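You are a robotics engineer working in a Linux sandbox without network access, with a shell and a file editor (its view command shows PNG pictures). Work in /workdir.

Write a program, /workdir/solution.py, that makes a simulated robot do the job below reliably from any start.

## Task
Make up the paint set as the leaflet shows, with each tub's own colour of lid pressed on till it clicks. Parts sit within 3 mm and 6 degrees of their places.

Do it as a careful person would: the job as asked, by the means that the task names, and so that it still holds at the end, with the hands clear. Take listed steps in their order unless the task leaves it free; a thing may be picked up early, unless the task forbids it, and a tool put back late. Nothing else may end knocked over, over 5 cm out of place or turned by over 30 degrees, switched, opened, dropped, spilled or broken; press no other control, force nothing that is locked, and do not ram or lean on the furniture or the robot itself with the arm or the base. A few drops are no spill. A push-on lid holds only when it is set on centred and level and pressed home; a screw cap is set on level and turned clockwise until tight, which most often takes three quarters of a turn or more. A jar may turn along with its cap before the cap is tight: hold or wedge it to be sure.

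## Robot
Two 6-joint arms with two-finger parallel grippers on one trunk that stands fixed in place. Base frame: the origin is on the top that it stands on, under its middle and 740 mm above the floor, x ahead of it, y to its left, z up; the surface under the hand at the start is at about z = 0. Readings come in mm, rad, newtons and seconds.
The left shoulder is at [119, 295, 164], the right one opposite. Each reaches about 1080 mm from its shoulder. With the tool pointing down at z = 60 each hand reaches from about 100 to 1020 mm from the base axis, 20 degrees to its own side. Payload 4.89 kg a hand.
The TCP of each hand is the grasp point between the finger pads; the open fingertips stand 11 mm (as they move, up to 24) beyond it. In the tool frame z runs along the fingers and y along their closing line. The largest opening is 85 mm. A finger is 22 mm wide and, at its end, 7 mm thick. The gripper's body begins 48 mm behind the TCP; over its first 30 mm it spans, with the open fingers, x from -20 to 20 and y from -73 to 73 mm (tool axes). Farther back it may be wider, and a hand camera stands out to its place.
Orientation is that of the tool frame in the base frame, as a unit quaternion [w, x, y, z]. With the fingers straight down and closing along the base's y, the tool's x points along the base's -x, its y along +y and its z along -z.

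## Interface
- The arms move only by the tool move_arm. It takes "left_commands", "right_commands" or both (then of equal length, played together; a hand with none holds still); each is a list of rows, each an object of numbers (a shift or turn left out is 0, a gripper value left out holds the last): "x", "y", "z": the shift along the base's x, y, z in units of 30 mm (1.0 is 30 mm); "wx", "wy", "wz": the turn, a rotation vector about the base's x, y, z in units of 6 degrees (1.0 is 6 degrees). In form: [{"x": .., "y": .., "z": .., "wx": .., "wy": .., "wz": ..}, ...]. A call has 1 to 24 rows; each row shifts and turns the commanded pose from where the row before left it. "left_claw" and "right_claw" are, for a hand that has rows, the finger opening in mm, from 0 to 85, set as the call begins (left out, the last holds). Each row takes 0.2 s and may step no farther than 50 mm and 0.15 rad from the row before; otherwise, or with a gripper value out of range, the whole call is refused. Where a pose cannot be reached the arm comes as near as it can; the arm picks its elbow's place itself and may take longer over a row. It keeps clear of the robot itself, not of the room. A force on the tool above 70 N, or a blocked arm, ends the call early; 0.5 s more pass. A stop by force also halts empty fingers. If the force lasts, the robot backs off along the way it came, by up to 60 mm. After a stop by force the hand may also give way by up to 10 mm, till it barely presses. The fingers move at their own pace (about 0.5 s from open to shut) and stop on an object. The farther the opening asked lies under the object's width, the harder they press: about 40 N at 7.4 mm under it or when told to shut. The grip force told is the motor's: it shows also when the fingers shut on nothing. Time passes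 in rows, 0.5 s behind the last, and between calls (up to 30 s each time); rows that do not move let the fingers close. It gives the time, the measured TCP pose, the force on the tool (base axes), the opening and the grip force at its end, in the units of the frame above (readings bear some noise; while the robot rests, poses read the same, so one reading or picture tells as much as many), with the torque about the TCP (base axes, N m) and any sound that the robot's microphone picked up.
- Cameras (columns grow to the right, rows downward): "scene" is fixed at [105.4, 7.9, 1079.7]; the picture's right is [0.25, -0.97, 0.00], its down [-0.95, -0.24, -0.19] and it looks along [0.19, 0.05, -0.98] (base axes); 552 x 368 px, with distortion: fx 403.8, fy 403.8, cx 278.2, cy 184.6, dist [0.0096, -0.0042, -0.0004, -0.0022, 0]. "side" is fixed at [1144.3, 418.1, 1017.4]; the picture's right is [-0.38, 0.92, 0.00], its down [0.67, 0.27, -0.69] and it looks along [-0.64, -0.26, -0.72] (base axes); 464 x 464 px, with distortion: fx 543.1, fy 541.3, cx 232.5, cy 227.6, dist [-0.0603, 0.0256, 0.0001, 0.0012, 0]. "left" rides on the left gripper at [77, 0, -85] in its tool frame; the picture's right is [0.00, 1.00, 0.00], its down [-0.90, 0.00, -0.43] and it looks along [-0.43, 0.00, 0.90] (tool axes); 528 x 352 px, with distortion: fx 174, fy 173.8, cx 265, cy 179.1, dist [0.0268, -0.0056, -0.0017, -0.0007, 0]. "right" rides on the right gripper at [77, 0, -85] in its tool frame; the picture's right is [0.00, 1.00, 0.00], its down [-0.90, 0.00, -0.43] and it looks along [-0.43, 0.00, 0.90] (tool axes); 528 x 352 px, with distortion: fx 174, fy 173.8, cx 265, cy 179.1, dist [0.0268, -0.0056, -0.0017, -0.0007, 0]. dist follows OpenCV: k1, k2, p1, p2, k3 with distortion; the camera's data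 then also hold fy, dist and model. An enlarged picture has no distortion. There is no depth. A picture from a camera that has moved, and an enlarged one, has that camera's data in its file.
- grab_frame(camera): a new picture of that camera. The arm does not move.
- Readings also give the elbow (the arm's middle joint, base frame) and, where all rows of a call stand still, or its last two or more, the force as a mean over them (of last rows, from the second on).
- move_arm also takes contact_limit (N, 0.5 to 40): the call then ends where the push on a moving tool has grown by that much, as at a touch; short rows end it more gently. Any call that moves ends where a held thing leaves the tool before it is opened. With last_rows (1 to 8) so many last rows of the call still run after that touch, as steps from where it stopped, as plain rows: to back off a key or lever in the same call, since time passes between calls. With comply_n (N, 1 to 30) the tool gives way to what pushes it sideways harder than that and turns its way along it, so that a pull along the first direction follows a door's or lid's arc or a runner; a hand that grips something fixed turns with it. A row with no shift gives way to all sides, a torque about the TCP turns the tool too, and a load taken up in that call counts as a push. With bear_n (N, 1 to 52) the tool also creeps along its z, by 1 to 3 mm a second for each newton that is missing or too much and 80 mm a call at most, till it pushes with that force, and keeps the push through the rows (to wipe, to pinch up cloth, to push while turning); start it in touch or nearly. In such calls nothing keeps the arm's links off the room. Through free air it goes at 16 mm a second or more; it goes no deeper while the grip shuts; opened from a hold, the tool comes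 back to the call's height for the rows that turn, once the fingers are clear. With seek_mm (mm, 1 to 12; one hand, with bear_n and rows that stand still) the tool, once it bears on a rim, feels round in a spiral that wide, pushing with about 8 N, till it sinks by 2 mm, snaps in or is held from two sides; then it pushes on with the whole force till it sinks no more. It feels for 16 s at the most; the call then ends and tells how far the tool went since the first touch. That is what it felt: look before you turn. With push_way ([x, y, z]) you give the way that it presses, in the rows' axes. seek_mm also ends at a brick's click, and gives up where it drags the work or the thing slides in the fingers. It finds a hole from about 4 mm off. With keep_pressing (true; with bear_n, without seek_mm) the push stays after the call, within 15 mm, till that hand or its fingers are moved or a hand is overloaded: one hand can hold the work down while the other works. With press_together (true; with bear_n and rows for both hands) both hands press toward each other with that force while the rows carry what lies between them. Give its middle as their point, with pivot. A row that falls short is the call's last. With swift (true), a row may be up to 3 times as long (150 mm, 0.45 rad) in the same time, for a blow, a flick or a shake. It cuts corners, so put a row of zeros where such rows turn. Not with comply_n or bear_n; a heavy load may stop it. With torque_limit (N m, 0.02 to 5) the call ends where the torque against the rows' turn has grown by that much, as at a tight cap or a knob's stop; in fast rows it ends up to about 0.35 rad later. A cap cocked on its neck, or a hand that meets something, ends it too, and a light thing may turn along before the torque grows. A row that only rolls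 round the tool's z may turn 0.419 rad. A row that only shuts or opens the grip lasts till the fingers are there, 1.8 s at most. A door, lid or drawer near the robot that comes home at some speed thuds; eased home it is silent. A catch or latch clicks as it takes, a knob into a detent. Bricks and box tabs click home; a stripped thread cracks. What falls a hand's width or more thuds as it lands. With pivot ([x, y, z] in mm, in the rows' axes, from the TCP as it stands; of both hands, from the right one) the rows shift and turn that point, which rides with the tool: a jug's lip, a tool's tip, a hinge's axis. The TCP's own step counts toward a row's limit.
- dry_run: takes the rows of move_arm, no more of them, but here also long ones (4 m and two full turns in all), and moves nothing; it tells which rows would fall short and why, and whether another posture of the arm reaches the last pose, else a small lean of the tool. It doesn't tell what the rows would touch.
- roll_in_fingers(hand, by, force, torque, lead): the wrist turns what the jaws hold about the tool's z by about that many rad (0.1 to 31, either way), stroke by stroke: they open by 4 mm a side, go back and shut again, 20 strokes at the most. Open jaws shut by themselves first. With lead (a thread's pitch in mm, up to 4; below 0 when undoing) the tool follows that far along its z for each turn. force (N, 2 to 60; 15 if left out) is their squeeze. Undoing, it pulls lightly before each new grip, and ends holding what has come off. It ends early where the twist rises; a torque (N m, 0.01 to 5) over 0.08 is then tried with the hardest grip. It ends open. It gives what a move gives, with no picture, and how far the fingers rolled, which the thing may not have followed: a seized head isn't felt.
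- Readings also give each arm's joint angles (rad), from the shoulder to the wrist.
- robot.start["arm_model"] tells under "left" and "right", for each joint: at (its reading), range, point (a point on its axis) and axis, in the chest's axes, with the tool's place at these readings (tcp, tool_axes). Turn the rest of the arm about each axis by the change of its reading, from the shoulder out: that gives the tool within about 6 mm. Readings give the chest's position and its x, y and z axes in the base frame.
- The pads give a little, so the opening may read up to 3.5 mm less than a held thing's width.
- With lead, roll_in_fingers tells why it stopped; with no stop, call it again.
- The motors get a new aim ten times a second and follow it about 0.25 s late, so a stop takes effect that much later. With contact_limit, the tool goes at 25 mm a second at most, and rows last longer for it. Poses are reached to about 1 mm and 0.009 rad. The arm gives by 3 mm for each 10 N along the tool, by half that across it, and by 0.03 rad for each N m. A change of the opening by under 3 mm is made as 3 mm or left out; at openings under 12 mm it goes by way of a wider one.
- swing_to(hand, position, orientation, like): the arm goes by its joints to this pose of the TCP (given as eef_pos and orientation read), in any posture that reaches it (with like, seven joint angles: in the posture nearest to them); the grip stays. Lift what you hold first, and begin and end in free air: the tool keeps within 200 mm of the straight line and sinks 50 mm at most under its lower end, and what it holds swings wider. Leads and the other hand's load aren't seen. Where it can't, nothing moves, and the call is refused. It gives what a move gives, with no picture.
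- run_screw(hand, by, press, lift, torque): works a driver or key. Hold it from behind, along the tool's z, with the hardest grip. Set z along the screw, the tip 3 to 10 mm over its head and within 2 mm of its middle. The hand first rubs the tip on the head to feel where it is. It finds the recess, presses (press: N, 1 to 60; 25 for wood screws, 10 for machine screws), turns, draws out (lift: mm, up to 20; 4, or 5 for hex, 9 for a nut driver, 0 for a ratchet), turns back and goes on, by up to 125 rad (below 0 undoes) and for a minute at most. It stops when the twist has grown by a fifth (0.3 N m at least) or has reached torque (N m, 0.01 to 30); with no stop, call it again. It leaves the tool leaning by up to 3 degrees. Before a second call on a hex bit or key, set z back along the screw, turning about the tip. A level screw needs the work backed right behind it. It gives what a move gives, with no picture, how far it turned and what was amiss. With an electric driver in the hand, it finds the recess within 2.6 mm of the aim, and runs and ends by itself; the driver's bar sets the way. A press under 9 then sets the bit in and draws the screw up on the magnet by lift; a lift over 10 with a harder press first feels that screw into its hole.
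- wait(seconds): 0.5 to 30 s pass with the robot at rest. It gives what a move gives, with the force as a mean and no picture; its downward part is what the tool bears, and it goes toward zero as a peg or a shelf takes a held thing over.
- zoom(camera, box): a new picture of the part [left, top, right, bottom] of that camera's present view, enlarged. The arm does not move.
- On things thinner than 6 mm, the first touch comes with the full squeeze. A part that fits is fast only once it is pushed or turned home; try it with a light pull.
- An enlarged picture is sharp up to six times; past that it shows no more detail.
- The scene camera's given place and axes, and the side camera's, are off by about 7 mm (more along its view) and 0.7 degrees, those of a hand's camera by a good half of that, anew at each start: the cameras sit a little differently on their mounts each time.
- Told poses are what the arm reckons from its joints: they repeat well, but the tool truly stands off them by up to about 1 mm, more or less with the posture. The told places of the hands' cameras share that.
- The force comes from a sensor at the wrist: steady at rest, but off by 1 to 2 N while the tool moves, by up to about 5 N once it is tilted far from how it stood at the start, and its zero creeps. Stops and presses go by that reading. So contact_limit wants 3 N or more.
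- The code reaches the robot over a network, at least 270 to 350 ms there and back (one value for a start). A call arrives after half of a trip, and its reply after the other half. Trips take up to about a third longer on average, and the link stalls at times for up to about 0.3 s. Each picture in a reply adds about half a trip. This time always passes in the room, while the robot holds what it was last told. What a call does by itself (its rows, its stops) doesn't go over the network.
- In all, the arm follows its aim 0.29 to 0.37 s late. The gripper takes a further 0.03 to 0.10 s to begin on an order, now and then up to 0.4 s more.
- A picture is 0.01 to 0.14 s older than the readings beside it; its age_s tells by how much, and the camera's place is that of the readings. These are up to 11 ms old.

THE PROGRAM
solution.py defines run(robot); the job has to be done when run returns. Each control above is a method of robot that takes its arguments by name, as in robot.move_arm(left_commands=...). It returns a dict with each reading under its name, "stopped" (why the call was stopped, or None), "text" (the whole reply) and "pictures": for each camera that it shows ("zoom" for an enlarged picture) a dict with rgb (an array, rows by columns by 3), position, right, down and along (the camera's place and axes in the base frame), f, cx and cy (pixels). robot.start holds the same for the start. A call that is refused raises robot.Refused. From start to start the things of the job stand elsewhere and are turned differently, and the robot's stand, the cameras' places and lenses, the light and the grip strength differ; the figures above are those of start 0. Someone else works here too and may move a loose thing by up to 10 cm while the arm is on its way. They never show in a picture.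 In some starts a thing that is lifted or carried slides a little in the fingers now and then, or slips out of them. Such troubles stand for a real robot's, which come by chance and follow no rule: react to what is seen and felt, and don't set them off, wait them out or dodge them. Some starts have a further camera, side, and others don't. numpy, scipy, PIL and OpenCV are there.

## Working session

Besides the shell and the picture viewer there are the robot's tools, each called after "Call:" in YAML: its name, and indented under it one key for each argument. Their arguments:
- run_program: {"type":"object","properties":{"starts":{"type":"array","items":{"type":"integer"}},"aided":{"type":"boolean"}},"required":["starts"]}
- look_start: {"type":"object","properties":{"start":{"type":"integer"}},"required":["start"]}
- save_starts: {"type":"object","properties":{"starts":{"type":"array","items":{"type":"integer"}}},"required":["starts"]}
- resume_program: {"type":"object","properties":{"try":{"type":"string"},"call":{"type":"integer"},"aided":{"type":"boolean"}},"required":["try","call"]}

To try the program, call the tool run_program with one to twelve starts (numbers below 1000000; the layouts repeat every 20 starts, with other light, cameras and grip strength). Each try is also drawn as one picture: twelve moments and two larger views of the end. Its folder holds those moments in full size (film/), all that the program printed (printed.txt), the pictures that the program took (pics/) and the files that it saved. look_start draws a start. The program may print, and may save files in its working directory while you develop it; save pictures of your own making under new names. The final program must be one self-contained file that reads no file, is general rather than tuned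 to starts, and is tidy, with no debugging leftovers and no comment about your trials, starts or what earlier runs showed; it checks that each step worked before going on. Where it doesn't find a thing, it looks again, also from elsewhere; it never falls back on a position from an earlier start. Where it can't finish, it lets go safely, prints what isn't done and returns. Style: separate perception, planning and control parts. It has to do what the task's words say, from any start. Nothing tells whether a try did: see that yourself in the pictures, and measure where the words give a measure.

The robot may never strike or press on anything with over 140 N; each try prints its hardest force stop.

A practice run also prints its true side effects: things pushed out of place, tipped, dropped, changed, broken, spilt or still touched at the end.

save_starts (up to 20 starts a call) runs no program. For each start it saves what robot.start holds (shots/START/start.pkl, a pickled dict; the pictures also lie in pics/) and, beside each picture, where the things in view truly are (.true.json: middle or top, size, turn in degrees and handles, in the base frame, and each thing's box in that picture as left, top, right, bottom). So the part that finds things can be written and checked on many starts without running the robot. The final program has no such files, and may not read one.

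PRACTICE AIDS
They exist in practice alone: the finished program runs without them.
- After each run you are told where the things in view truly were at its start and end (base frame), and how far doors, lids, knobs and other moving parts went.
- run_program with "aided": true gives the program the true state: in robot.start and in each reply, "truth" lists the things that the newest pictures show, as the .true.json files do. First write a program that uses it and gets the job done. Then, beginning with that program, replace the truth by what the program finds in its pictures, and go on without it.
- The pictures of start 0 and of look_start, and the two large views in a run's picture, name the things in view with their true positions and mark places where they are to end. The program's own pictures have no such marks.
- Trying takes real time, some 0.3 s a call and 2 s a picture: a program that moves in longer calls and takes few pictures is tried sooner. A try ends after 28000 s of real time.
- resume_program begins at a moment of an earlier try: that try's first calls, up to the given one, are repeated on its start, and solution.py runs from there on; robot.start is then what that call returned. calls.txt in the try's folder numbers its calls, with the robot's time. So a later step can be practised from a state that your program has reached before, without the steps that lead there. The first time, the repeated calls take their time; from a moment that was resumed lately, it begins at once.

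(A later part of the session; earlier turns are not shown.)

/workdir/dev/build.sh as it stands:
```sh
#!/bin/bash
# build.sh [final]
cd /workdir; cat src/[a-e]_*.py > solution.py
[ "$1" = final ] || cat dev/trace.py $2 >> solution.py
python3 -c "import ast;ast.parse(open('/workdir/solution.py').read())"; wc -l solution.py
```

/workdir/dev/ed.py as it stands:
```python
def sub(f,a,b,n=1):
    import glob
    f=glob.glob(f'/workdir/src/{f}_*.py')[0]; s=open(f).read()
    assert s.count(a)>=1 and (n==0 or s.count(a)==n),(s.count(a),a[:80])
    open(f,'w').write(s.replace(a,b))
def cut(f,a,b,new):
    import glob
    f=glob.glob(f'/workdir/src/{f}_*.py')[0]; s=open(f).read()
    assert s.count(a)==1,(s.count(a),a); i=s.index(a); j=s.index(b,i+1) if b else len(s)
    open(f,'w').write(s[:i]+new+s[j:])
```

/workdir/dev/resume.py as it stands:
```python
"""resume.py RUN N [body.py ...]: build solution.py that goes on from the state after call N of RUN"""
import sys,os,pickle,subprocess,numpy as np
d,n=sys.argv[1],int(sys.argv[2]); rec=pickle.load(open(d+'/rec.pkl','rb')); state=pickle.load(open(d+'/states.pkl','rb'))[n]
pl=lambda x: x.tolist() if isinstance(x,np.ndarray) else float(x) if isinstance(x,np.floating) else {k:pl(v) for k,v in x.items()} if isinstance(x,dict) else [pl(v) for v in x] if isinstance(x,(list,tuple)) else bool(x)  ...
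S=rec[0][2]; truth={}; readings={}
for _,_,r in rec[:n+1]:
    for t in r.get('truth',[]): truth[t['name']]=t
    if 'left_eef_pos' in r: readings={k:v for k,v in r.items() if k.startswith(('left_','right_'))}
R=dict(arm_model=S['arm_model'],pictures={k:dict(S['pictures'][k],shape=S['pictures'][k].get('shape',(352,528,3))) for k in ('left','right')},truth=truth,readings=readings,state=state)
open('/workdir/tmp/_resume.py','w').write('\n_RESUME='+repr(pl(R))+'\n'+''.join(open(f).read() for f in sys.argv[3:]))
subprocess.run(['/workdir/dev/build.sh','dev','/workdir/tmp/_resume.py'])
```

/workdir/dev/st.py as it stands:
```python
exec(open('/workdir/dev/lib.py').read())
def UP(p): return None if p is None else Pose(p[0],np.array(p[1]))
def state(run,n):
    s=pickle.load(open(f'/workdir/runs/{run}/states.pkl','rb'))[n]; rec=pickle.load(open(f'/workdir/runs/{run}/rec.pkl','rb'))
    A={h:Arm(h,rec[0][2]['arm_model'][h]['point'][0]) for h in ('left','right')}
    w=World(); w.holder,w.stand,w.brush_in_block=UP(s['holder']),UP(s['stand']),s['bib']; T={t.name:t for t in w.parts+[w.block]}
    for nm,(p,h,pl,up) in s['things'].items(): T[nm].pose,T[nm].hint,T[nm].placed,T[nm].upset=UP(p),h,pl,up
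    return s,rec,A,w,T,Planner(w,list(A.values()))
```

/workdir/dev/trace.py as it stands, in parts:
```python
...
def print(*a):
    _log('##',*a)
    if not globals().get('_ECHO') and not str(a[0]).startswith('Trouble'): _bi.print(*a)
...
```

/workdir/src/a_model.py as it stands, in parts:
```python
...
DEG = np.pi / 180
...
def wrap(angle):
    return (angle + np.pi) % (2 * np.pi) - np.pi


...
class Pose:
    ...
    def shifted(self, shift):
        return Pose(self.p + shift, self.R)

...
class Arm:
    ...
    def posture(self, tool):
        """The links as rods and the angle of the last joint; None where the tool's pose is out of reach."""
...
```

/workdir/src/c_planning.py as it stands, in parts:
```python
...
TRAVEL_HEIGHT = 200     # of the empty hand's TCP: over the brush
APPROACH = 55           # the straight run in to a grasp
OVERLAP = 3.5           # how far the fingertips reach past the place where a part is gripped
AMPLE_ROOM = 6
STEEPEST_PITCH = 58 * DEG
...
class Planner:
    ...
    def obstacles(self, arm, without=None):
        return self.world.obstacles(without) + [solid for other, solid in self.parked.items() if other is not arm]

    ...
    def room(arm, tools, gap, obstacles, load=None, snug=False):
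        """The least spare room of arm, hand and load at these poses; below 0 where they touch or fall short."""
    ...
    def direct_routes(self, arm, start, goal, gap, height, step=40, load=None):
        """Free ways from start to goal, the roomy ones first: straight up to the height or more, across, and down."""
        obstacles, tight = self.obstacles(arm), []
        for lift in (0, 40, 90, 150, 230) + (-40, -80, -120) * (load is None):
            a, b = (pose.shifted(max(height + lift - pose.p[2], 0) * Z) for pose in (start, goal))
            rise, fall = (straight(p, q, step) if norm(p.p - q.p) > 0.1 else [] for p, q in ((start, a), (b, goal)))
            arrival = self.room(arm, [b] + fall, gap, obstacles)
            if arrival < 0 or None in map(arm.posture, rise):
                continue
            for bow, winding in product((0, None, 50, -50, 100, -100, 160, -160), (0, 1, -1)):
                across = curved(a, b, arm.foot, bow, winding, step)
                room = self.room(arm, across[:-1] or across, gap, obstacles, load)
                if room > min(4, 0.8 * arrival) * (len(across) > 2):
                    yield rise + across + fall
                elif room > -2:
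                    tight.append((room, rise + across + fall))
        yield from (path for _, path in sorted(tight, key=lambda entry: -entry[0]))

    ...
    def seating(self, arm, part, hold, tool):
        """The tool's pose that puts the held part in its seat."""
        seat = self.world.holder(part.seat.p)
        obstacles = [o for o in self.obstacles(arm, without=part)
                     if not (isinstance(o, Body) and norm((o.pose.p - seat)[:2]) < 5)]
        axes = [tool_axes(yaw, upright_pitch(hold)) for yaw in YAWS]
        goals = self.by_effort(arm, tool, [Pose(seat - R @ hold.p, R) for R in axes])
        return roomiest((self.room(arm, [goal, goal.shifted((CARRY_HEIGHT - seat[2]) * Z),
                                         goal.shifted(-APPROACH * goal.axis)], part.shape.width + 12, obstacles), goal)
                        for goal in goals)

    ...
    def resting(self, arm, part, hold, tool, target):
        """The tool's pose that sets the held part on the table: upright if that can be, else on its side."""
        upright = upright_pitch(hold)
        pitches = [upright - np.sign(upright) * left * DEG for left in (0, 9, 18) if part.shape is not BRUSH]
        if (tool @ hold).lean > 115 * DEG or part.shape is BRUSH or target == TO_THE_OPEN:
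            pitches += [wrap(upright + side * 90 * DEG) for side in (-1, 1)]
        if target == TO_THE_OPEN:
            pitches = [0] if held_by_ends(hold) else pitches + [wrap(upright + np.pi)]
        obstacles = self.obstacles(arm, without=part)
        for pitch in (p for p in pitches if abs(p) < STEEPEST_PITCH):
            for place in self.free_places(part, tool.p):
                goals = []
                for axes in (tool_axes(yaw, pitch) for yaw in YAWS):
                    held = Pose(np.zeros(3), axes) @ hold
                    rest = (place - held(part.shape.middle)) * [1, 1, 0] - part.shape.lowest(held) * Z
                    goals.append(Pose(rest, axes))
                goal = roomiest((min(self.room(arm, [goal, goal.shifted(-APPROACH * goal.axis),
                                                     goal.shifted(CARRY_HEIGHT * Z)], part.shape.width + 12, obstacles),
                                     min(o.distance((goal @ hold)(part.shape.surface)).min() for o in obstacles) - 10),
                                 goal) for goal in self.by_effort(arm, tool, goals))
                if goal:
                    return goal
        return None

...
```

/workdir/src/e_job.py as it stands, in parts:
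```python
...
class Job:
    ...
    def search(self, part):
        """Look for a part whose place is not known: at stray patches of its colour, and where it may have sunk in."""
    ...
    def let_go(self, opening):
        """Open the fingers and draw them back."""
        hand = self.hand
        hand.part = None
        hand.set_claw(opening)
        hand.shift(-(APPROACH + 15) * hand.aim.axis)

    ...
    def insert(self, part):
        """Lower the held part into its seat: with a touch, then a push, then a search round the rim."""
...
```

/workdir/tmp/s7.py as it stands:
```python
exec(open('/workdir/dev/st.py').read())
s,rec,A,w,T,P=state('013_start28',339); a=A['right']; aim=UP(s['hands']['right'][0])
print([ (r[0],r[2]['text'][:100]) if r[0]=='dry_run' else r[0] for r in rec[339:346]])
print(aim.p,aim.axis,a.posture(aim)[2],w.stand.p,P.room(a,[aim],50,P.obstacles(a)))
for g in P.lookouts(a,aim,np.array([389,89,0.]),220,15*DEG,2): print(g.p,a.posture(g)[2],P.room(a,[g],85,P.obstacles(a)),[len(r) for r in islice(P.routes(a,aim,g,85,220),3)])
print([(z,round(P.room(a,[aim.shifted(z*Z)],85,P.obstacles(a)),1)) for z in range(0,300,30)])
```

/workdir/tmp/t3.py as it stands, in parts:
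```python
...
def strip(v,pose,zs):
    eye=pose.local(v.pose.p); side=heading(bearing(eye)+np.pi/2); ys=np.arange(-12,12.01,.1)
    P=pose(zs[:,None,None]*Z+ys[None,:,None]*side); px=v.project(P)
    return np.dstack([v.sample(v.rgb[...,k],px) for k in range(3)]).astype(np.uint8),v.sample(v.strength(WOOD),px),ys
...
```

```bash
cd /workdir; cat > tmp/e.py <<'EOF'
import sys; sys.path.insert(0,'/workdir/dev')
from ed import *
sub('c',"        obstacles, tight = self.obstacles(arm), []\n","        obstacles, tight = self.obstacles(arm), []\n        excused = 0 if arm.posture(start) else 2        # steps in which an arm at its limits gets away from them\n")
sub('c',"if arrival < 0 or None in map(arm.posture, rise):","if arrival < 0 or None in map(arm.posture, rise) and not excused:")
sub('c',"self.room(arm, across[:-1] or across, gap, obstacles, load)","self.room(arm, across[excused:-1] or across[-1:], gap, obstacles, load)")
sub('c',"APPROACH = 55           # the straight run in to a grasp\n","APPROACH = 55           # the straight run in to a grasp\nRETREAT = 70            # and that away from a part that is let go\n")
sub('c',"goal.shifted(-APPROACH * goal.axis)","goal.shifted(-RETREAT * goal.axis)",2)
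sub('e',"-(APPROACH + 15) * hand.aim.axis","-RETREAT * hand.aim.axis")
sub('c',"""            pitches += [wrap(upright + side * 90 * DEG) for side in (-1, 1)]
""","""            pitches += [wrap(upright + turn * DEG) for turn in (90, -90, 97, -97)]
""")
EOF
python3 tmp/e.py; sed -i 's/a.posture(aim)\[2\]/a.posture(aim)/' tmp/s7.py; python3 tmp/s7.py | sed 's/np.float64//g'; python3 dev/resume.py runs/013_start27 893
```

```text
['move_arm', 'move_arm', 'move_arm', ('dry_run', 'every row is in reach'), 'move_arm', 'move_arm', 'grab_frame']
[409.2  162.84  67.52] [-0.22 -0.81 -0.54] None [479.92 170.61   0.  ] -inf
[384.91  86.64 220.  ] 0.2524392303109558 107.27430703078491 [18, 18, 18]
[393.09  91.36 220.  ] -2.893115555806149 107.19637780352835 [28, 28, 28]
[(0, -inf), (30, -inf), (60, -inf), (90, -inf), (120, -inf), (150, -inf), (180, -inf), (210, -inf), (240, -inf), (270, -inf)]
1942 solution.py
```

Call:
resume_program:
  try: "runs/013_start27"
  call: 893
  aided: true

```text
start 27: the program ran to its end; ended at 1914 s after 98 calls; force stops 0; side effects: none; picture: runs/015_start27/film.png
truly, at the start (base frame, mm): paint holder middle [322.0, 60.0, 19.0], turned -88.0 degrees; red paint tub middle [316.0, 257.0, 15.0], turned -65.0 degrees; orange paint tub middle [203.0, 128.0, 15.0], turned 151.0 degrees; yellow paint tub middle [138.0, 173.0, 15.0], turned 154.0 degrees; green paint tub middle [92.0, 231.0, 15.0], turned -82.0 degrees; blue paint tub middle [380.0, 289.0, 15.0], turned -128.0 degrees; purple paint tub middle [355.0, 368.0, 15.0], turned -158.0 degrees; chubby brush middle [446.0, -7.0, 83.0], turned -85.0 degrees; red tub lid middle [440.0, 106.0, 6.0], turned 59.0 degrees; orange tub lid middle [372.0, -119.0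, 6.0], turned -127.0 degrees; yellow tub lid middle [341.0, -259.0, 6.0], turned 1.0 degrees; green tub lid middle [249.0, -277.0, 6.0], turned -70.0 degrees; blue tub lid middle [196.0, -91.0, 6.0], turned -87.0 degrees; purple tub lid middle [342.0, -192.0, 6.0], turned 87.0 degrees; leaflet middle [601.0, 128.0, 133.0], turned -93.0 degrees; brush block middle [446.0, -7.0, 18.0], turned -85.0 degrees
truly, at the end (base frame, mm): paint holder middle [322.0, 60.0, 19.0], turned -88.0 degrees; red paint tub middle [349.0, 144.0, 23.0], turned -80.0 degrees; orange paint tub middle [351.0, 86.0, 23.0], turned 105.0 degrees; yellow paint tub middle [354.0, 28.0, 23.0], turned 124.0 degrees; green paint tub middle [289.0, 140.0, 23.0], turned 121.0 degrees; blue paint tub middle [291.0, 83.0, 23.0], turned -134.0 degrees; purple paint tub middle [294.0, 25.0, 23.0], turned -174.0 degrees; chubby brush middle [355.0, -28.0, 83.0], turned 44.0 degrees; red tub lid middle [349.0, 144.0, 37.0], turned 74.0 degrees; orange tub lid middle [351.0, 86.0, 37.0], turned 41.0 degrees; yellow tub lid middle [354.0, 28.0, 37.0], turned 83.0 degrees; green tub lid middle [289.0, 140.0, 37.0], turned -68.0 degrees; blue tub lid middle [291.0, 83.0, 37.0], turned -114.0 degrees; purple tub lid middle [294.0, 25.0, 37.0], turned -98.0 degrees
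The paint set is made up.
```

```bash
cd /workdir; dev/build.sh dev
```

```text
1940 solution.py
```

Call:
run_program:
  starts: [40,41,42,44,45,46,47,48,49]
  aided: true

```text
start 40: the program ran to its end; ended at 565 s after 314 calls; force stops 0; side effects: none; picture: runs/016_start40/film.png
truly, at the start (base frame, mm): paint holder middle [357.0, 199.0, 19.0], turned 1.0 degrees; red paint tub middle [303.0, 315.0, 15.0], turned 59.0 degrees; orange paint tub middle [378.0, -36.0, 15.0], turned 112.0 degrees; yellow paint tub middle [442.0, 307.0, 15.0], turned -9.0 degrees; green paint tub middle [222.0, 56.0, 15.0], turned -45.0 degrees; blue paint tub middle [509.0, 329.0, 15.0], turned -153.0 degrees; purple paint tub middle [189.0, 285.0, 15.0], turned -6.0 degrees; chubby brush middle [491.0, -42.0, 83.0], turned -88.0 degrees; red tub lid middle [527.0, -210.0, 6.0], turned 110.0 degrees; orange tub lid middle [437.0, -267.0, 6.0], turned -3.0 degrees; yellow tub lid middle [299.0, -255.0, 6.0], turned -93.0 degrees; green tub lid middle [465.0, -119.0, 6.0], turned -68.0 degrees; blue tub lid middle [266.0, -15.0, 6.0], turned -130.0 degrees; purple tub lid middle [372.0, -126.0, 6.0], turned -69.0 degrees; leaflet middle [658.0, 141.0, 133.0], turned -87.0 degrees; brush block middle [491.0, -42.0, 18.0], turned -88.0 degrees
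truly, at the end (base frame, mm): paint holder middle [357.0, 198.0, 19.0], turned 1.0 degrees; red paint tub middle [274.0, 226.0, 23.0], turned 59.0 degrees; orange paint tub middle [333.0, 228.0, 23.0], turned 157.0 degrees; yellow paint tub middle [391.0, 229.0, 23.0], turned -9.0 degrees; green paint tub middle [276.0, 166.0, 23.0], turned -30.0 degrees; blue paint tub middle [334.0, 168.0, 23.0], turned 177.0 degrees; purple paint tub middle [392.0, 169.0, 23.0], turned -21.0 degrees; chubby brush middle [446.0, 230.0, 83.0], turned -58.0 degrees; red tub lid middle [274.0, 226.0, 37.0], turned 141.0 degrees; orange tub lid middle [333.0, 228.0, 37.0], turned 43.0 degrees; yellow tub lid middle [391.0, 229.0, 37.0], turned -48.0 degrees; green tub lid middle [276.0, 166.0, 37.0], turned -37.0 degrees; blue tub lid middle [334.0, 168.0, 37.0], turned -99.0 degrees; purple tub lid middle [392.0, 169.0, 37.0], turned -39.0 degrees
The paint set is made up.

start 41: the program ran to its end; ended at 513 s after 293 calls; force stops 0; side effects: none; picture: runs/016_start41/film.png
truly, at the start (base frame, mm): paint holder middle [188.0, 152.0, 19.0], turned 150.0 degrees; red paint tub middle [444.0, 269.0, 15.0], turned 7.0 degrees; orange paint tub middle [181.0, 385.0, 15.0], turned 114.0 degrees; yellow paint tub middle [395.0, 345.0, 15.0], turned 78.0 degrees; green paint tub middle [205.0, 309.0, 15.0], turned -95.0 degrees; blue paint tub middle [383.0, 130.0, 15.0], turned -116.0 degrees; purple paint tub middle [465.0, 163.0, 15.0], turned 65.0 degrees; chubby brush middle [400.0, 4.0, 83.0], turned -110.0 degrees; red tub lid middle [119.0, -40.0, 6.0], turned 165.0 degrees; orange tub lid middle [506.0, -110.0, 6.0], turned -179.0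 degrees; yellow tub lid middle [291.0, -60.0, 6.0], turned -67.0 degrees; green tub lid middle [535.0, -2.0, 6.0], turned 143.0 degrees; blue tub lid middle [441.0, -198.0, 6.0], turned -83.0 degrees; purple tub lid middle [253.0, -173.0, 6.0], turned 42.0 degrees; leaflet middle [634.0, 255.0, 133.0], turned -93.0 degrees; brush block middle [400.0, 4.0, 18.0], turned -110.0 degrees
truly, at the end (base frame, mm): paint holder middle [188.0, 152.0, 19.0], turned 150.0 degrees; red paint tub middle [245.0, 85.0, 23.0], turned 7.0 degrees; orange paint tub middle [194.0, 114.0, 23.0], turned 99.0 degrees; yellow paint tub middle [143.0, 142.0, 23.0], turned 78.0 degrees; green paint tub middle [274.0, 138.0, 23.0], turned -126.0 degrees; blue paint tub middle [223.0, 166.0, 23.0], turned -101.0 degrees; purple paint tub middle [173.0, 195.0, 23.0], turned 95.0 degrees; chubby brush middle [95.0, 170.0, 83.0], turned -80.0 degrees; red tub lid middle [245.0, 85.0, 37.0], turned 164.0 degrees; orange tub lid middle [194.0, 114.0, 37.0], turned -134.0 degrees; yellow tub lid middle [143.0, 142.0, 37.0], turned -38.0 degrees; green tub lid middle [274.0, 138.0, 37.0], turned 158.0 degrees; blue tub lid middle [223.0, 166.0, 37.0], turned -24.0 degrees; purple tub lid middle [173.0, 195.0, 37.0], turned 86.0 degrees
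The paint set is made up.

start 42: the program ran to its end; ended at 564 s after 322 calls; force stops 0; side effects: none; picture: runs/016_start42/film.png
truly, at the start (base frame, mm): paint holder middle [360.0, 0.0, 19.0], turned -90.0 degrees; red paint tub middle [382.0, 240.0, 15.0], turned 35.0 degrees; orange paint tub middle [499.0, 40.0, 15.0], turned 41.0 degrees; yellow paint tub middle [498.0, 175.0, 15.0], turned -100.0 degrees; green paint tub middle [443.0, 345.0, 15.0], turned -140.0 degrees; blue paint tub middle [146.0, 17.0, 15.0], turned 146.0 degrees; purple paint tub middle [312.0, 273.0, 15.0], turned -97.0 degrees; chubby brush middle [486.0, -79.0, 83.0], turned -87.0 degrees; red tub lid middle [490.0, 114.0, 6.0], turned -67.0 degrees; orange tub lid middle [213.0, -185.0, 6.0], turned 104.0 degrees; yellow tub lid middle [225.0, 33.0, 6.0], turned 1.0 degrees; green tub lid middle [289.0, -210.0, 6.0], turned -118.0 degrees; blue tub lid middle [286.0, -276.0, 6.0], turned -159.0 degrees; purple tub lid middle [219.0, -57.0, 6.0], turned 156.0 degrees; leaflet middle [674.0, 92.0, 133.0], turned -87.0 degrees; brush block middle [486.0, -79.0, 18.0], turned -87.0 degrees
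truly, at the end (base frame, mm): paint holder middle [360.0, 0.0, 19.0], turned -90.0 degrees; red paint tub middle [391.0, 81.0, 23.0], turned 19.0 degrees; orange paint tub middle [391.0, 24.0, 23.0], turned 25.0 degrees; yellow paint tub middle [391.0, -35.0, 23.0], turned -126.0 degrees; green paint tub middle [331.0, 82.0, 23.0], turned 177.0 degrees; blue paint tub middle [331.0, 24.0, 23.0], turned 131.0 degrees; purple paint tub middle [330.0, -34.0, 23.0], turned -128.0 degrees; chubby brush middle [390.0, -90.0, 83.0], turned -87.0 degrees; red tub lid middle [391.0, 81.0, 37.0], turned -82.0 degrees; orange tub lid middle [391.0, 24.0, 37.0], turned 119.0 degrees; yellow tub lid middle [391.0, -35.0, 37.0], turned 16.0 degrees; green tub lid middle [331.0, 82.0, 37.0], turned -87.0 degrees; blue tub lid middle [331.0, 24.0, 37.0], turned -143.0 degrees; purple tub lid middle [330.0, -34.0, 37.0], turned 171.0 degrees
The paint set is made up.

start 44: the program ran to its end; ended at 536 s after 307 calls; force stops 0; side effects: none; picture: runs/016_start44/film.png
truly, at the start (base frame, mm): paint holder middle [233.0, 69.0, 19.0], turned -96.0 degrees; red paint tub middle [228.0, -115.0, 15.0], turned 172.0 degrees; orange paint tub middle [289.0, 296.0, 15.0], turned 128.0 degrees; yellow paint tub middle [80.0, 220.0, 15.0], turned 79.0 degrees; green paint tub middle [347.0, 179.0, 15.0], turned 71.0 degrees; blue paint tub middle [422.0, 201.0, 15.0], turned 108.0 degrees; purple paint tub middle [207.0, 362.0, 15.0], turned 44.0 degrees; chubby brush middle [399.0, 14.0, 83.0], turned -88.0 degrees; red tub lid middle [165.0, 264.0, 6.0], turned 4.0 degrees; orange tub lid middle [92.0, -85.0, 6.0], turned 69.0 degrees; yellow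 tub lid middle [346.0, -158.0, 6.0], turned 150.0 degrees; green tub lid middle [105.0, 130.0, 6.0], turned -126.0 degrees; blue tub lid middle [380.0, -261.0, 6.0], turned 59.0 degrees; purple tub lid middle [169.0, -144.0, 6.0], turned -127.0 degrees; leaflet middle [571.0, 146.0, 133.0], turned -92.0 degrees; brush block middle [399.0, 14.0, 18.0], turned -88.0 degrees
truly, at the end (base frame, mm): paint holder middle [233.0, 69.0, 19.0], turned -96.0 degrees; red paint tub middle [272.0, 148.0, 23.0], turned -174.0 degrees; orange paint tub middle [266.0, 90.0, 23.0], turned 113.0 degrees; yellow paint tub middle [260.0, 33.0, 23.0], turned 64.0 degrees; green paint tub middle [212.0, 154.0, 23.0], turned 86.0 degrees; blue paint tub middle [206.0, 96.0, 23.0], turned 139.0 degrees; purple paint tub middle [201.0, 38.0, 23.0], turned 26.0 degrees; chubby brush middle [254.0, -23.0, 83.0], turned -73.0 degrees; red tub lid middle [272.0, 148.0, 37.0], turned -11.0 degrees; orange tub lid middle [266.0, 90.0, 37.0], turned 68.0 degrees; yellow tub lid middle [260.0, 33.0, 37.0], turned -179.0 degrees; green tub lid middle [212.0, 154.0, 37.0], turned -141.0 degrees; blue tub lid middle [206.0, 96.0, 37.0], turned 120.0 degrees; purple tub lid middle [201.0, 38.0, 37.0], turned -111.0 degrees
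The paint set is made up.

start 45: the program ran to its end; ended at 509 s after 290 calls; force stops 0; side effects: none; picture: runs/016_start45/film.png
truly, at the start (base frame, mm): paint holder middle [199.0, 65.0, 19.0], turned 21.0 degrees; red paint tub middle [422.0, 65.0, 15.0], turned 145.0 degrees; orange paint tub middle [251.0, 339.0, 15.0], turned -40.0 degrees; yellow paint tub middle [503.0, 137.0, 15.0], turned -2.0 degrees; green paint tub middle [416.0, -74.0, 15.0], turned 114.0 degrees; blue paint tub middle [442.0, 233.0, 15.0], turned 82.0 degrees; purple paint tub middle [498.0, 63.0, 15.0], turned -98.0 degrees; chubby brush middle [499.0, -79.0, 83.0], turned -84.0 degrees; red tub lid middle [546.0, -250.0, 6.0], turned 163.0 degrees; orange tub lid middle [459.0, -209.0, 6.0], turned 132.0 degrees; yellow tub lid middle [142.0, -96.0, 6.0], turned -114.0 degrees; green tub lid middle [406.0, -313.0, 6.0], turned -18.0 degrees; blue tub lid middle [218.0, -144.0, 6.0], turned 71.0 degrees; purple tub lid middle [316.0, -242.0, 6.0], turned 17.0 degrees; leaflet middle [672.0, 169.0, 133.0], turned -89.0 degrees; brush block middle [499.0, -79.0, 18.0], turned -84.0 degrees
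truly, at the end (base frame, mm): paint holder middle [199.0, 65.0, 19.0], turned 21.0 degrees; red paint tub middle [112.0, 65.0, 23.0], turned 70.0 degrees; orange paint tub middle [167.0, 85.0, 23.0], turned -41.0 degrees; yellow paint tub middle [221.0, 106.0, 23.0], turned 13.0 degrees; green paint tub middle [133.0, 9.0, 23.0], turned 99.0 degrees; blue paint tub middle [188.0, 29.0, 23.0], turned 97.0 degrees; purple paint tub middle [242.0, 49.0, 23.0], turned -83.0 degrees; chubby brush middle [273.0, 125.0, 83.0], turned -54.0 degrees; red tub lid middle [112.0, 65.0, 37.0], turned -152.0 degrees; orange tub lid middle [167.0, 85.0, 37.0], turned 177.0 degrees; yellow tub lid middle [221.0, 106.0, 37.0], turned -114.0 degrees; green tub lid middle [133.0, 9.0, 37.0], turned 42.0 degrees; blue tub lid middle [188.0, 29.0, 37.0], turned 86.0 degrees; purple tub lid middle [242.0, 49.0, 37.0], turned 62.0 degrees
The paint set is made up.

start 46: the program ran to its end; ended at 567 s after 313 calls; force stops 0; side effects: none; picture: runs/016_start46/film.png
truly, at the start (base frame, mm): paint holder middle [276.0, -107.0, 19.0], turned -177.0 degrees; red paint tub middle [132.0, 186.0, 15.0], turned -178.0 degrees; orange paint tub middle [304.0, -3.0, 15.0], turned -94.0 degrees; yellow paint tub middle [454.0, 103.0, 15.0], turned 62.0 degrees; green paint tub middle [232.0, 292.0, 15.0], turned 37.0 degrees; blue paint tub middle [331.0, 288.0, 15.0], turned -25.0 degrees; purple paint tub middle [492.0, 203.0, 15.0], turned -107.0 degrees; chubby brush middle [526.0, -124.0, 83.0], turned -99.0 degrees; red tub lid middle [247.0, 6.0, 6.0], turned -117.0 degrees; orange tub lid middle [560.0, -219.0, 6.0], turned -86.0 degrees; yellow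 tub lid middle [447.0, -159.0, 6.0], turned -21.0 degrees; green tub lid middle [522.0, 23.0, 6.0], turned -93.0 degrees; blue tub lid middle [292.0, -252.0, 6.0], turned 131.0 degrees; purple tub lid middle [352.0, -359.0, 6.0], turned -131.0 degrees; leaflet middle [683.0, 106.0, 133.0], turned -89.0 degrees; brush block middle [526.0, -124.0, 18.0], turned -99.0 degrees
truly, at the end (base frame, mm): paint holder middle [276.0, -107.0, 19.0], turned -177.0 degrees; red paint tub middle [359.0, -133.0, 23.0], turned 138.0 degrees; orange paint tub middle [302.0, -135.0, 23.0], turned -108.0 degrees; yellow paint tub middle [243.0, -138.0, 23.0], turned 31.0 degrees; green paint tub middle [357.0, -74.0, 23.0], turned 6.0 degrees; blue paint tub middle [299.0, -76.0, 23.0], turned -40.0 degrees; purple paint tub middle [241.0, -78.0, 23.0], turned -122.0 degrees; chubby brush middle [187.0, -140.0, 83.0], turned -129.0 degrees; red tub lid middle [359.0, -133.0, 37.0], turned -146.0 degrees; orange tub lid middle [302.0, -135.0, 37.0], turned -84.0 degrees; yellow tub lid middle [243.0, -138.0, 37.0], turned -6.0 degrees; green tub lid middle [357.0, -74.0, 37.0], turned -110.0 degrees; blue tub lid middle [299.0, -76.0, 37.0], turned 145.0 degrees; purple tub lid middle [241.0, -78.0, 37.0], turned -71.0 degrees
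The paint set is made up.

start 47: the program ran to its end; ended at 554 s after 308 calls; force stops 0; side effects: none; picture: runs/016_start47/film.png
truly, at the start (base frame, mm): paint holder middle [322.0, 60.0, 19.0], turned -88.0 degrees; red paint tub middle [316.0, 257.0, 15.0], turned -65.0 degrees; orange paint tub middle [203.0, 128.0, 15.0], turned 151.0 degrees; yellow paint tub middle [138.0, 173.0, 15.0], turned 154.0 degrees; green paint tub middle [92.0, 231.0, 15.0], turned -82.0 degrees; blue paint tub middle [380.0, 289.0, 15.0], turned -128.0 degrees; purple paint tub middle [355.0, 368.0, 15.0], turned -158.0 degrees; chubby brush middle [446.0, -7.0, 83.0], turned -85.0 degrees; red tub lid middle [440.0, 106.0, 6.0], turned 59.0 degrees; orange tub lid middle [372.0, -119.0, 6.0], turned -127.0 degrees; yellow tub lid middle [341.0, -259.0, 6.0], turned 1.0 degrees; green tub lid middle [249.0, -277.0, 6.0], turned -70.0 degrees; blue tub lid middle [196.0, -91.0, 6.0], turned -87.0 degrees; purple tub lid middle [342.0, -192.0, 6.0], turned 87.0 degrees; leaflet middle [601.0, 128.0, 133.0], turned -93.0 degrees; brush block middle [446.0, -7.0, 18.0], turned -85.0 degrees
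truly, at the end (base frame, mm): paint holder middle [322.0, 60.0, 19.0], turned -88.0 degrees; red paint tub middle [349.0, 144.0, 23.0], turned -80.0 degrees; orange paint tub middle [351.0, 85.0, 23.0], turned 136.0 degrees; yellow paint tub middle [353.0, 27.0, 23.0], turned 125.0 degrees; green paint tub middle [289.0, 141.0, 23.0], turned -97.0 degrees; blue paint tub middle [291.0, 83.0, 23.0], turned -128.0 degrees; purple paint tub middle [294.0, 25.0, 23.0], turned -174.0 degrees; chubby brush middle [356.0, -28.0, 83.0], turned -100.0 degrees; red tub lid middle [349.0, 144.0, 37.0], turned 74.0 degrees; orange tub lid middle [351.0, 85.0, 37.0], turned -112.0 degrees; yellow tub lid middle [353.0, 27.0, 37.0], turned 33.0 degrees; green tub lid middle [289.0, 141.0, 37.0], turned -24.0 degrees; blue tub lid middle [291.0, 83.0, 37.0], turned -87.0 degrees; purple tub lid middle [294.0, 25.0, 37.0], turned 116.0 degrees
The paint set is made up.

start 48: the program ran to its end; ended at 565 s after 316 calls; force stops 0; side effects: none; picture: runs/016_start48/film.png
truly, at the start (base frame, mm): paint holder middle [259.0, 94.0, 19.0], turned -94.0 degrees; red paint tub middle [144.0, 81.0, 15.0], turned -70.0 degrees; orange paint tub middle [394.0, 205.0, 15.0], turned 120.0 degrees; yellow paint tub middle [185.0, 270.0, 15.0], turned -20.0 degrees; green paint tub middle [370.0, 32.0, 15.0], turned -117.0 degrees; blue paint tub middle [353.0, 283.0, 15.0], turned 152.0 degrees; purple paint tub middle [129.0, 299.0, 15.0], turned 27.0 degrees; chubby brush middle [327.0, -144.0, 83.0], turned -114.0 degrees; red tub lid middle [228.0, -127.0, 6.0], turned -28.0 degrees; orange tub lid middle [56.0, 92.0, 6.0], turned 25.0 degrees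; yellow tub lid middle [110.0, -65.0, 6.0], turned -6.0 degrees; green tub lid middle [342.0, -227.0, 6.0], turned 161.0 degrees; blue tub lid middle [172.0, -205.0, 6.0], turned -153.0 degrees; purple tub lid middle [272.0, -269.0, 6.0], turned -96.0 degrees; leaflet middle [576.0, 168.0, 133.0], turned -90.0 degrees; brush block middle [327.0, -144.0, 18.0], turned -114.0 degrees
truly, at the end (base frame, mm): paint holder middle [259.0, 94.0, 19.0], turned -94.0 degrees; red paint tub middle [296.0, 174.0, 23.0], turned -86.0 degrees; orange paint tub middle [291.0, 115.0, 23.0], turned 120.0 degrees; yellow paint tub middle [287.0, 58.0, 23.0], turned -35.0 degrees; green paint tub middle [236.0, 177.0, 23.0], turned -102.0 degrees; blue paint tub middle [231.0, 119.0, 23.0], turned 153.0 degrees; purple paint tub middle [227.0, 61.0, 23.0], turned 12.0 degrees; chubby brush middle [282.0, 2.0, 83.0], turned -114.0 degrees; red tub lid middle [296.0, 174.0, 37.0], turned -13.0 degrees; orange tub lid middle [291.0, 115.0, 37.0], turned 10.0 degrees; yellow tub lid middle [287.0, 58.0, 37.0], turned -6.0 degrees; green tub lid middle [236.0, 177.0, 37.0], turned 160.0 degrees; blue tub lid middle [231.0, 119.0, 37.0], turned -127.0 degrees; purple tub lid middle [227.0, 61.0, 37.0], turned -66.0 degrees
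The paint set is made up.

start 49: the program ran to its end; ended at 580 s after 316 calls; force stops 0; side effects: none; picture: runs/016_start49/film.png
truly, at the start (base frame, mm): paint holder middle [222.0, 45.0, 19.0], turned -92.0 degrees; red paint tub middle [215.0, 348.0, 15.0], turned 4.0 degrees; orange paint tub middle [32.0, 151.0, 15.0], turned 110.0 degrees; yellow paint tub middle [101.0, 14.0, 15.0], turned -167.0 degrees; green paint tub middle [380.0, 105.0, 15.0], turned -113.0 degrees; blue paint tub middle [367.0, 314.0, 15.0], turned 73.0 degrees; purple paint tub middle [171.0, 258.0, 15.0], turned -91.0 degrees; chubby brush middle [348.0, 31.0, 83.0], turned -99.0 degrees; red tub lid middle [361.0, -131.0, 6.0], turned 15.0 degrees; orange tub lid middle [220.0, -214.0, 6.0], turned -106.0 degrees; yellow tub lid middle [380.0, -195.0, 6.0], turned -112.0 degrees; green tub lid middle [271.0, 244.0, 6.0], turned -130.0 degrees; blue tub lid middle [72.0, -81.0, 6.0], turned -85.0 degrees; purple tub lid middle [96.0, -143.0, 6.0], turned -137.0 degrees; leaflet middle [517.0, 178.0, 133.0], turned -88.0 degrees; sealed thickener tub middle [570.0, 590.0, 40.0], turned -78.0 degrees
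truly, at the end (base frame, mm): paint holder middle [222.0, 45.0, 19.0], turned -92.0 degrees; red paint tub middle [255.0, 125.0, 23.0], turned 19.0 degrees; orange paint tub middle [253.0, 67.0, 23.0], turned 80.0 degrees; yellow paint tub middle [251.0, 10.0, 23.0], turned 131.0 degrees; green paint tub middle [196.0, 128.0, 23.0], turned -98.0 degrees; blue paint tub middle [193.0, 69.0, 23.0], turned 73.0 degrees; purple paint tub middle [190.0, 11.0, 23.0], turned -106.0 degrees; chubby brush middle [247.0, -46.0, 83.0], turned -99.0 degrees; red tub lid middle [255.0, 125.0, 37.0], turned 30.0 degrees; orange tub lid middle [253.0, 67.0, 37.0], turned -76.0 degrees; yellow tub lid middle [251.0, 10.0, 37.0], turned -67.0 degrees; green tub lid middle [196.0, 128.0, 37.0], turned -129.0 degrees; blue tub lid middle [193.0, 69.0, 37.0], turned -54.0 degrees; purple tub lid middle [190.0, 11.0, 37.0], turned -92.0 degrees
The paint set is made up.
```

```bash
cd /workdir; for d in runs/016_*; do echo "$d snaps $(grep -o 'heard: snap' $d/trace.txt | wc -l) seeks $(grep -c SEEK $d/trace.txt) $(grep -h 'heard' $d/trace.txt | grep -v snap | head -2)"; grep "Trouble\|MOVED\|press_lid\|dry\|TURN\|OPEN\|is_seated.*False" $d/trace.txt | cut -c1-150; done
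cat > dev/stat.py <<'EOF'
import re,sys,numpy as np
from collections import defaultdict
D=defaultdict(list)
for f in sys.argv[1:]:
    for l in open(f+'/trace.txt'):
        m=re.search(r'(measure_hold|measure|hover|is_seated):.*sup([\d.]+)/(\d+)',l)
        if m: D[m[1]].append((float(m[2]),int(m[3]),f[-7:],l.strip()[:60]))
for k,v in D.items():
    v.sort(); print(k,len(v),'median',v[len(v)//2][0]); [print('   ',*x) for x in v[:4]]
EOF
python3 dev/stat.py runs/016_*
```

```text
runs/016_start40 snaps 6 seeks 0 
runs/016_start41 snaps 6 seeks 0 
runs/016_start42 snaps 6 seeks 1 
  [34] MOVED yellow tub [497. 177.   0.] -> [546. 244.   0.]
runs/016_start44 snaps 6 seeks 0 
## Trouble: the fingers did not close on the purple tub.
  [103] MOVED purple tub [208. 362.   0.] -> [225. 282.   0.]
runs/016_start45 snaps 6 seeks 0 
runs/016_start46 snaps 6 seeks 0 
runs/016_start47 snaps 6 seeks 0 
runs/016_start48 snaps 6 seeks 0 
    [86] dry right hand would fall short: row 11 (row 11: the arm would meet the robot's body; short by 17.0 mm and 0.0 rad; no clear posture r
    [87] dry right hand would fall short: row 11 (row 11: the arm would meet the robot's body; short by 17.0 mm and 0.0 rad; no clear posture r
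    [88] dry right hand would fall short: row 12 (row 12: the arm would meet the robot's body; short by 17.0 mm and 0.0 rad; no clear posture r
    [89] dry right hand would fall short: row 18 (row 18: the arm would meet the robot's body; short by 18.0 mm and 0.0 rad; no clear posture r
    [90] dry right hand would fall short: row 18 (row 18: the arm would meet the robot's body; short by 17.0 mm and 0.0 rad; no clear posture r
runs/016_start49 snaps 6 seeks 0 
measure 121 median 1.0
    0.78 50 start49 [247] t438.4 measure: blue lid [72.3, -80.5, 0.0] lean0 yaw0
    0.84 148 start42 [34] t70.7 measure: yellow tub [545.8, 243.5, 0.0] lean0 yaw
    0.9 52 start47 [168] t298.2 measure: orange lid [372.0, -118.4, 0.0] lean0 
    0.92 52 start40 [271] t485.3 measure: green lid [465.3, -118.8, 0.0] lean0 y
measure_hold 119 median 0.98
    0.72 85 start42 [67] t122.8 measure_hold: [ 0.7  0.1 37.6] pitch -1.5 sup0.7
    0.79 84 start48 [61] t120.3 measure_hold: [-0.3 -0.1 37.3] pitch 1.2 sup0.79
    0.82 28 start49 [255] t451.7 measure_hold: [-0.4 -0.1 26.4] pitch 12.3 sup0.
    0.83 84 start47 [61] t119.5 measure_hold: [-0.6  0.2 37.7] pitch 0.8 sup0.83
hover 117 median 0.89
    0.55 178 start41 [218] t371.6 hover: goal [173.7 195.3  57. ] holder [209.2 1
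    0.63 147 start41 [238] t406.7 hover: goal [224.5 166.4  57.5] holder [209.6 1
    0.64 153 start49 [256] t453.6 hover: goal [195.1  65.8  56.9] holder [222.3  
    0.67 126 start40 [260] t469.0 hover: goal [334.4 167.4  57.5] holder [332.7 1
is_seated 173 median 1.0
    0.83 42 start42 [311] t536.5 is_seated: brush True off [ 1.5  1.2 -0.7] lean
    0.86 80 start49 [305] t553.1 is_seated: brush True off [-1.8  1.7  0.1] lean
    0.89 79 start44 [303] t518.9 is_seated: red lid True off [-1.1  0.5  1. ] le
    0.9 51 start45 [279] t481.3 is_seated: brush True off [ 0.3 -1.4  0.1] lean
```

View /workdir/runs/016_start49/film.png

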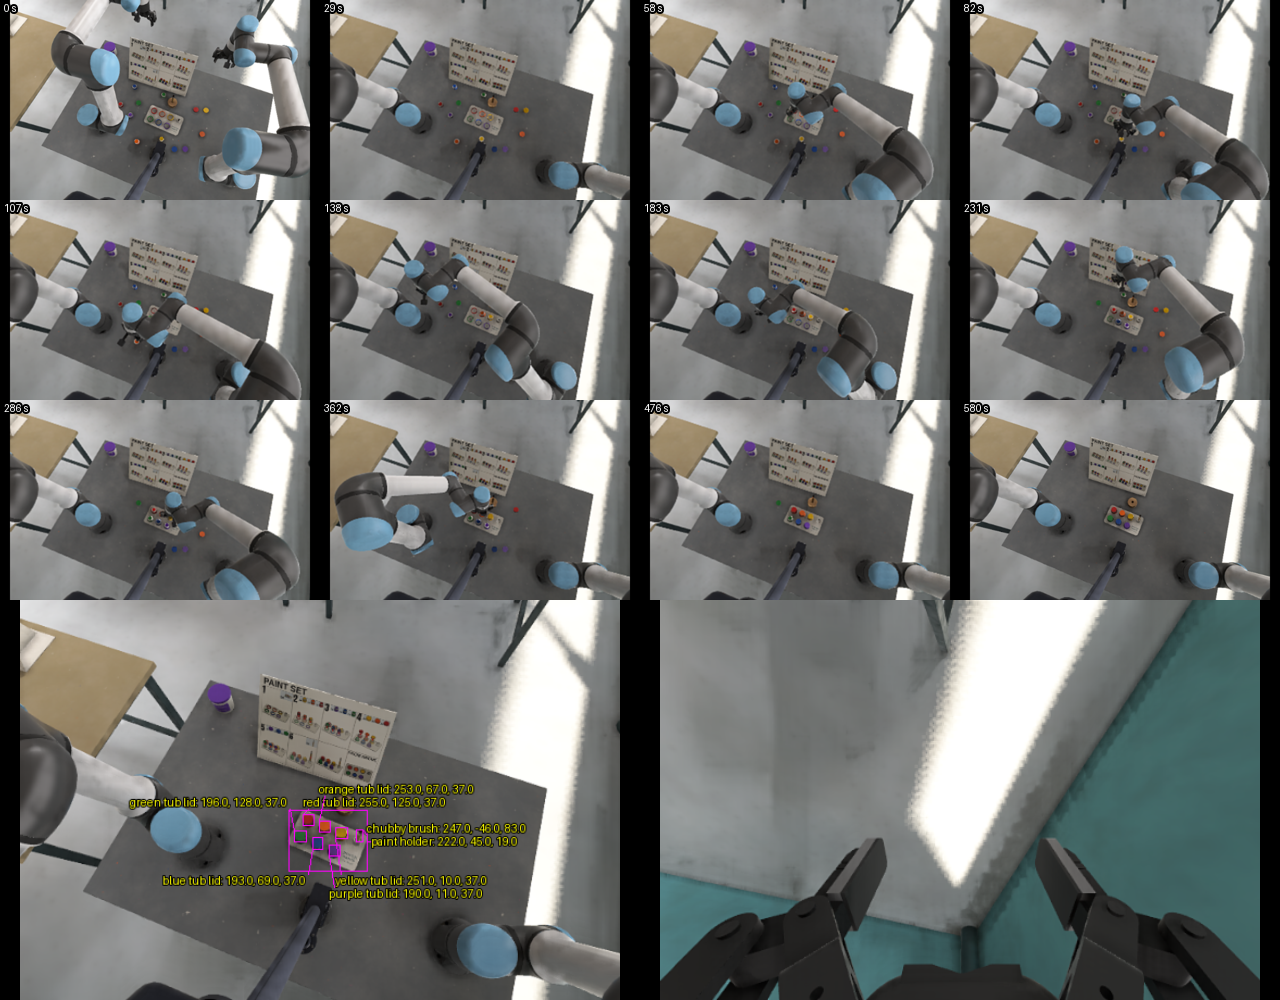

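```bash
cd /workdir; cat > tmp/s8.py <<'EOF'
import re,glob,numpy as np
for f in sorted(glob.glob('/workdir/runs/01[36]_*/trace.txt')):
    h=None
    for l in open(f):
        m=re.search(r'take: (.*?) (left|right) .*hold \[(.*?)\] pitch (\S+)',l)
        if m: name=m[1]; h=(np.array(m[3].split(),float),float(m[4]))
        m=re.search(r'measure_hold: \[(.*?)\] pitch (\S+) (\S+)',l)
        if m and h:
            d=np.array(m[1].split(),float)-h[0]; dp=float(m[2])-h[1]
            if np.abs(d).max()>2 or abs(dp)>4: print(f[14:25],l[:18],name,d.round(1),round(dp,1),m[3])
            h=(h[0]+d,h[1]+dp)
EOF
python3 tmp/s8.py; grep -B7 -A6 SEEK runs/016_start42/trace.txt | cut -c1-200
```

```text
013_start28   [510] t1019.0 me orange lid [-1.3 -0.5  0.3] 15.0 sup0.46/39
016_start42   [124] t229.8 mea purple tub [0.  0.3 4.1] -0.6 sup1.00/85
016_start42   [167] t313.0 mea green tub [0.4 0.2 3.3] -0.2 sup0.99/86
016_start42   [248] t439.7 mea purple lid [-0.4  0.4 -2.2] 0.3 sup1.00/31
    [162] t304.8 lim 5 [442.1, 345.7, 36.5] F [0.4, 0.6, 0.1] gap 46.8 
  [164] t309.3 take: green tub left seat open47 hold [-0.6 -0.  36.7] pitch 0.2 gap 30.8
  [167] t313.0 measure_hold: [-0.2  0.2 40. ] pitch 0.0 sup0.99/86 TRUE [332.0, 83.0, 68.0] tilt0 z[53.0, 83.0]
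  [168] t315.0 hover: goal [331.   82.2  48. ] holder [361.2  24.4] -90.1 sup0.93/130
    [169] t318.3 lim 4 [331.3, 82.2, 54.9] F [-0.1, 0.2, 0.7] gap 30.8 touch
    [170] t320.0 lim 9 [331.1, 82.4, 54.6] F [-0.1, 0.8, 0.4] gap 30.8 touch
    [171] t323.1 lim None [331.4, 82.5, 46.9] F [0.2, 0.2, 0.9] gap 30.8 it sank and bears again, or is held from two sides
      SEEK ['the left tool went since the first touch: [0.2, 0.1, -7.4]']
  [174] t326.5 is_seated: green tub True off [-0.1  0.9 -1.5] lean 0.0 sup0.98/90 TRUE [331.0, 82.0, 23.0] tilt0 z[8.0, 38.0]
  [180] t333.7 measure: yellow lid [225.2, 32.9, 0.0] lean0 yaw0 sup1.00/50 TRUE [225.0, 33.0, 6.0] tilt0 z[0.0, 12.0]
    [183] t339.8 lim 5 [225.3, 32.8, 25.4] F [0.5, 0.3, 0.4] gap 49.6 
  [185] t343.4 take: yellow lid left seat open50 hold [ 0.2  0.  25.6] pitch -0.0 gap 34.0
  [188] t346.3 measure_hold: [ 0.4  0.3 25.8] pitch 0.5 sup0.94/33 TRUE [392.0, -36.0, 62.0] tilt0 z[56.0, 68.0]
  [189] t348.3 hover: goal [391.3 -34.5  56.8] holder [361.2  24.2] -90.3 sup0.77/106
```

Call:
save_starts:
  starts: [60,61,62,63,64,65,66,67,68,69,80,81,82,83,84,85,86,87,88,89]

```text
shots/60: start.pkl, pics/000_scene.true.json, pics/000_right.true.json, pics/000_left.true.json, pics/000_side.true.json
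shots/61: start.pkl, pics/000_scene.true.json, pics/000_right.true.json, pics/000_left.true.json, pics/000_side.true.json
shots/62: start.pkl, pics/000_scene.true.json, pics/000_right.true.json, pics/000_left.true.json, pics/000_side.true.json
shots/63: start.pkl, pics/000_scene.true.json, pics/000_right.true.json, pics/000_left.true.json, pics/000_side.true.json
shots/64: start.pkl, pics/000_scene.true.json, pics/000_right.true.json, pics/000_left.true.json, pics/000_side.true.json
shots/65: start.pkl, pics/000_scene.true.json, pics/000_right.true.json, pics/000_left.true.json, pics/000_side.true.json
shots/66: start.pkl, pics/000_scene.true.json, pics/000_right.true.json, pics/000_left.true.json, pics/000_side.true.json
shots/67: start.pkl, pics/000_scene.true.json, pics/000_right.true.json, pics/000_left.true.json, pics/000_side.true.json
shots/68: start.pkl, pics/000_scene.true.json, pics/000_right.true.json, pics/000_left.true.json, pics/000_side.true.json
shots/69: start.pkl, pics/000_scene.true.json, pics/000_right.true.json, pics/000_left.true.json, pics/000_side.true.json
shots/80: start.pkl, pics/000_scene.true.json, pics/000_right.true.json, pics/000_left.true.json, pics/000_side.true.json
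shots/81: start.pkl, pics/000_scene.true.json, pics/000_right.true.json, pics/000_left.true.json, pics/000_side.true.json
shots/82: start.pkl, pics/000_scene.true.json, pics/000_right.true.json, pics/000_left.true.json, pics/000_side.true.json
shots/83: start.pkl, pics/000_scene.true.json, pics/000_right.true.json, pics/000_left.true.json, pics/000_side.true.json
shots/84: start.pkl, pics/000_scene.true.json, pics/000_right.true.json, pics/000_left.true.json, pics/000_side.true.json
shots/85: start.pkl, pics/000_scene.true.json, pics/000_right.true.json, pics/000_left.true.json, pics/000_side.true.json
shots/86: start.pkl, pics/000_scene.true.json, pics/000_right.true.json, pics/000_left.true.json, pics/000_side.true.json
shots/87: start.pkl, pics/000_scene.true.json, pics/000_right.true.json, pics/000_left.true.json, pics/000_side.true.json
shots/88: start.pkl, pics/000_scene.true.json, pics/000_right.true.json, pics/000_left.true.json, pics/000_side.true.json
shots/89: start.pkl, pics/000_scene.true.json, pics/000_right.true.json, pics/000_left.true.json, pics/000_side.true.json
```

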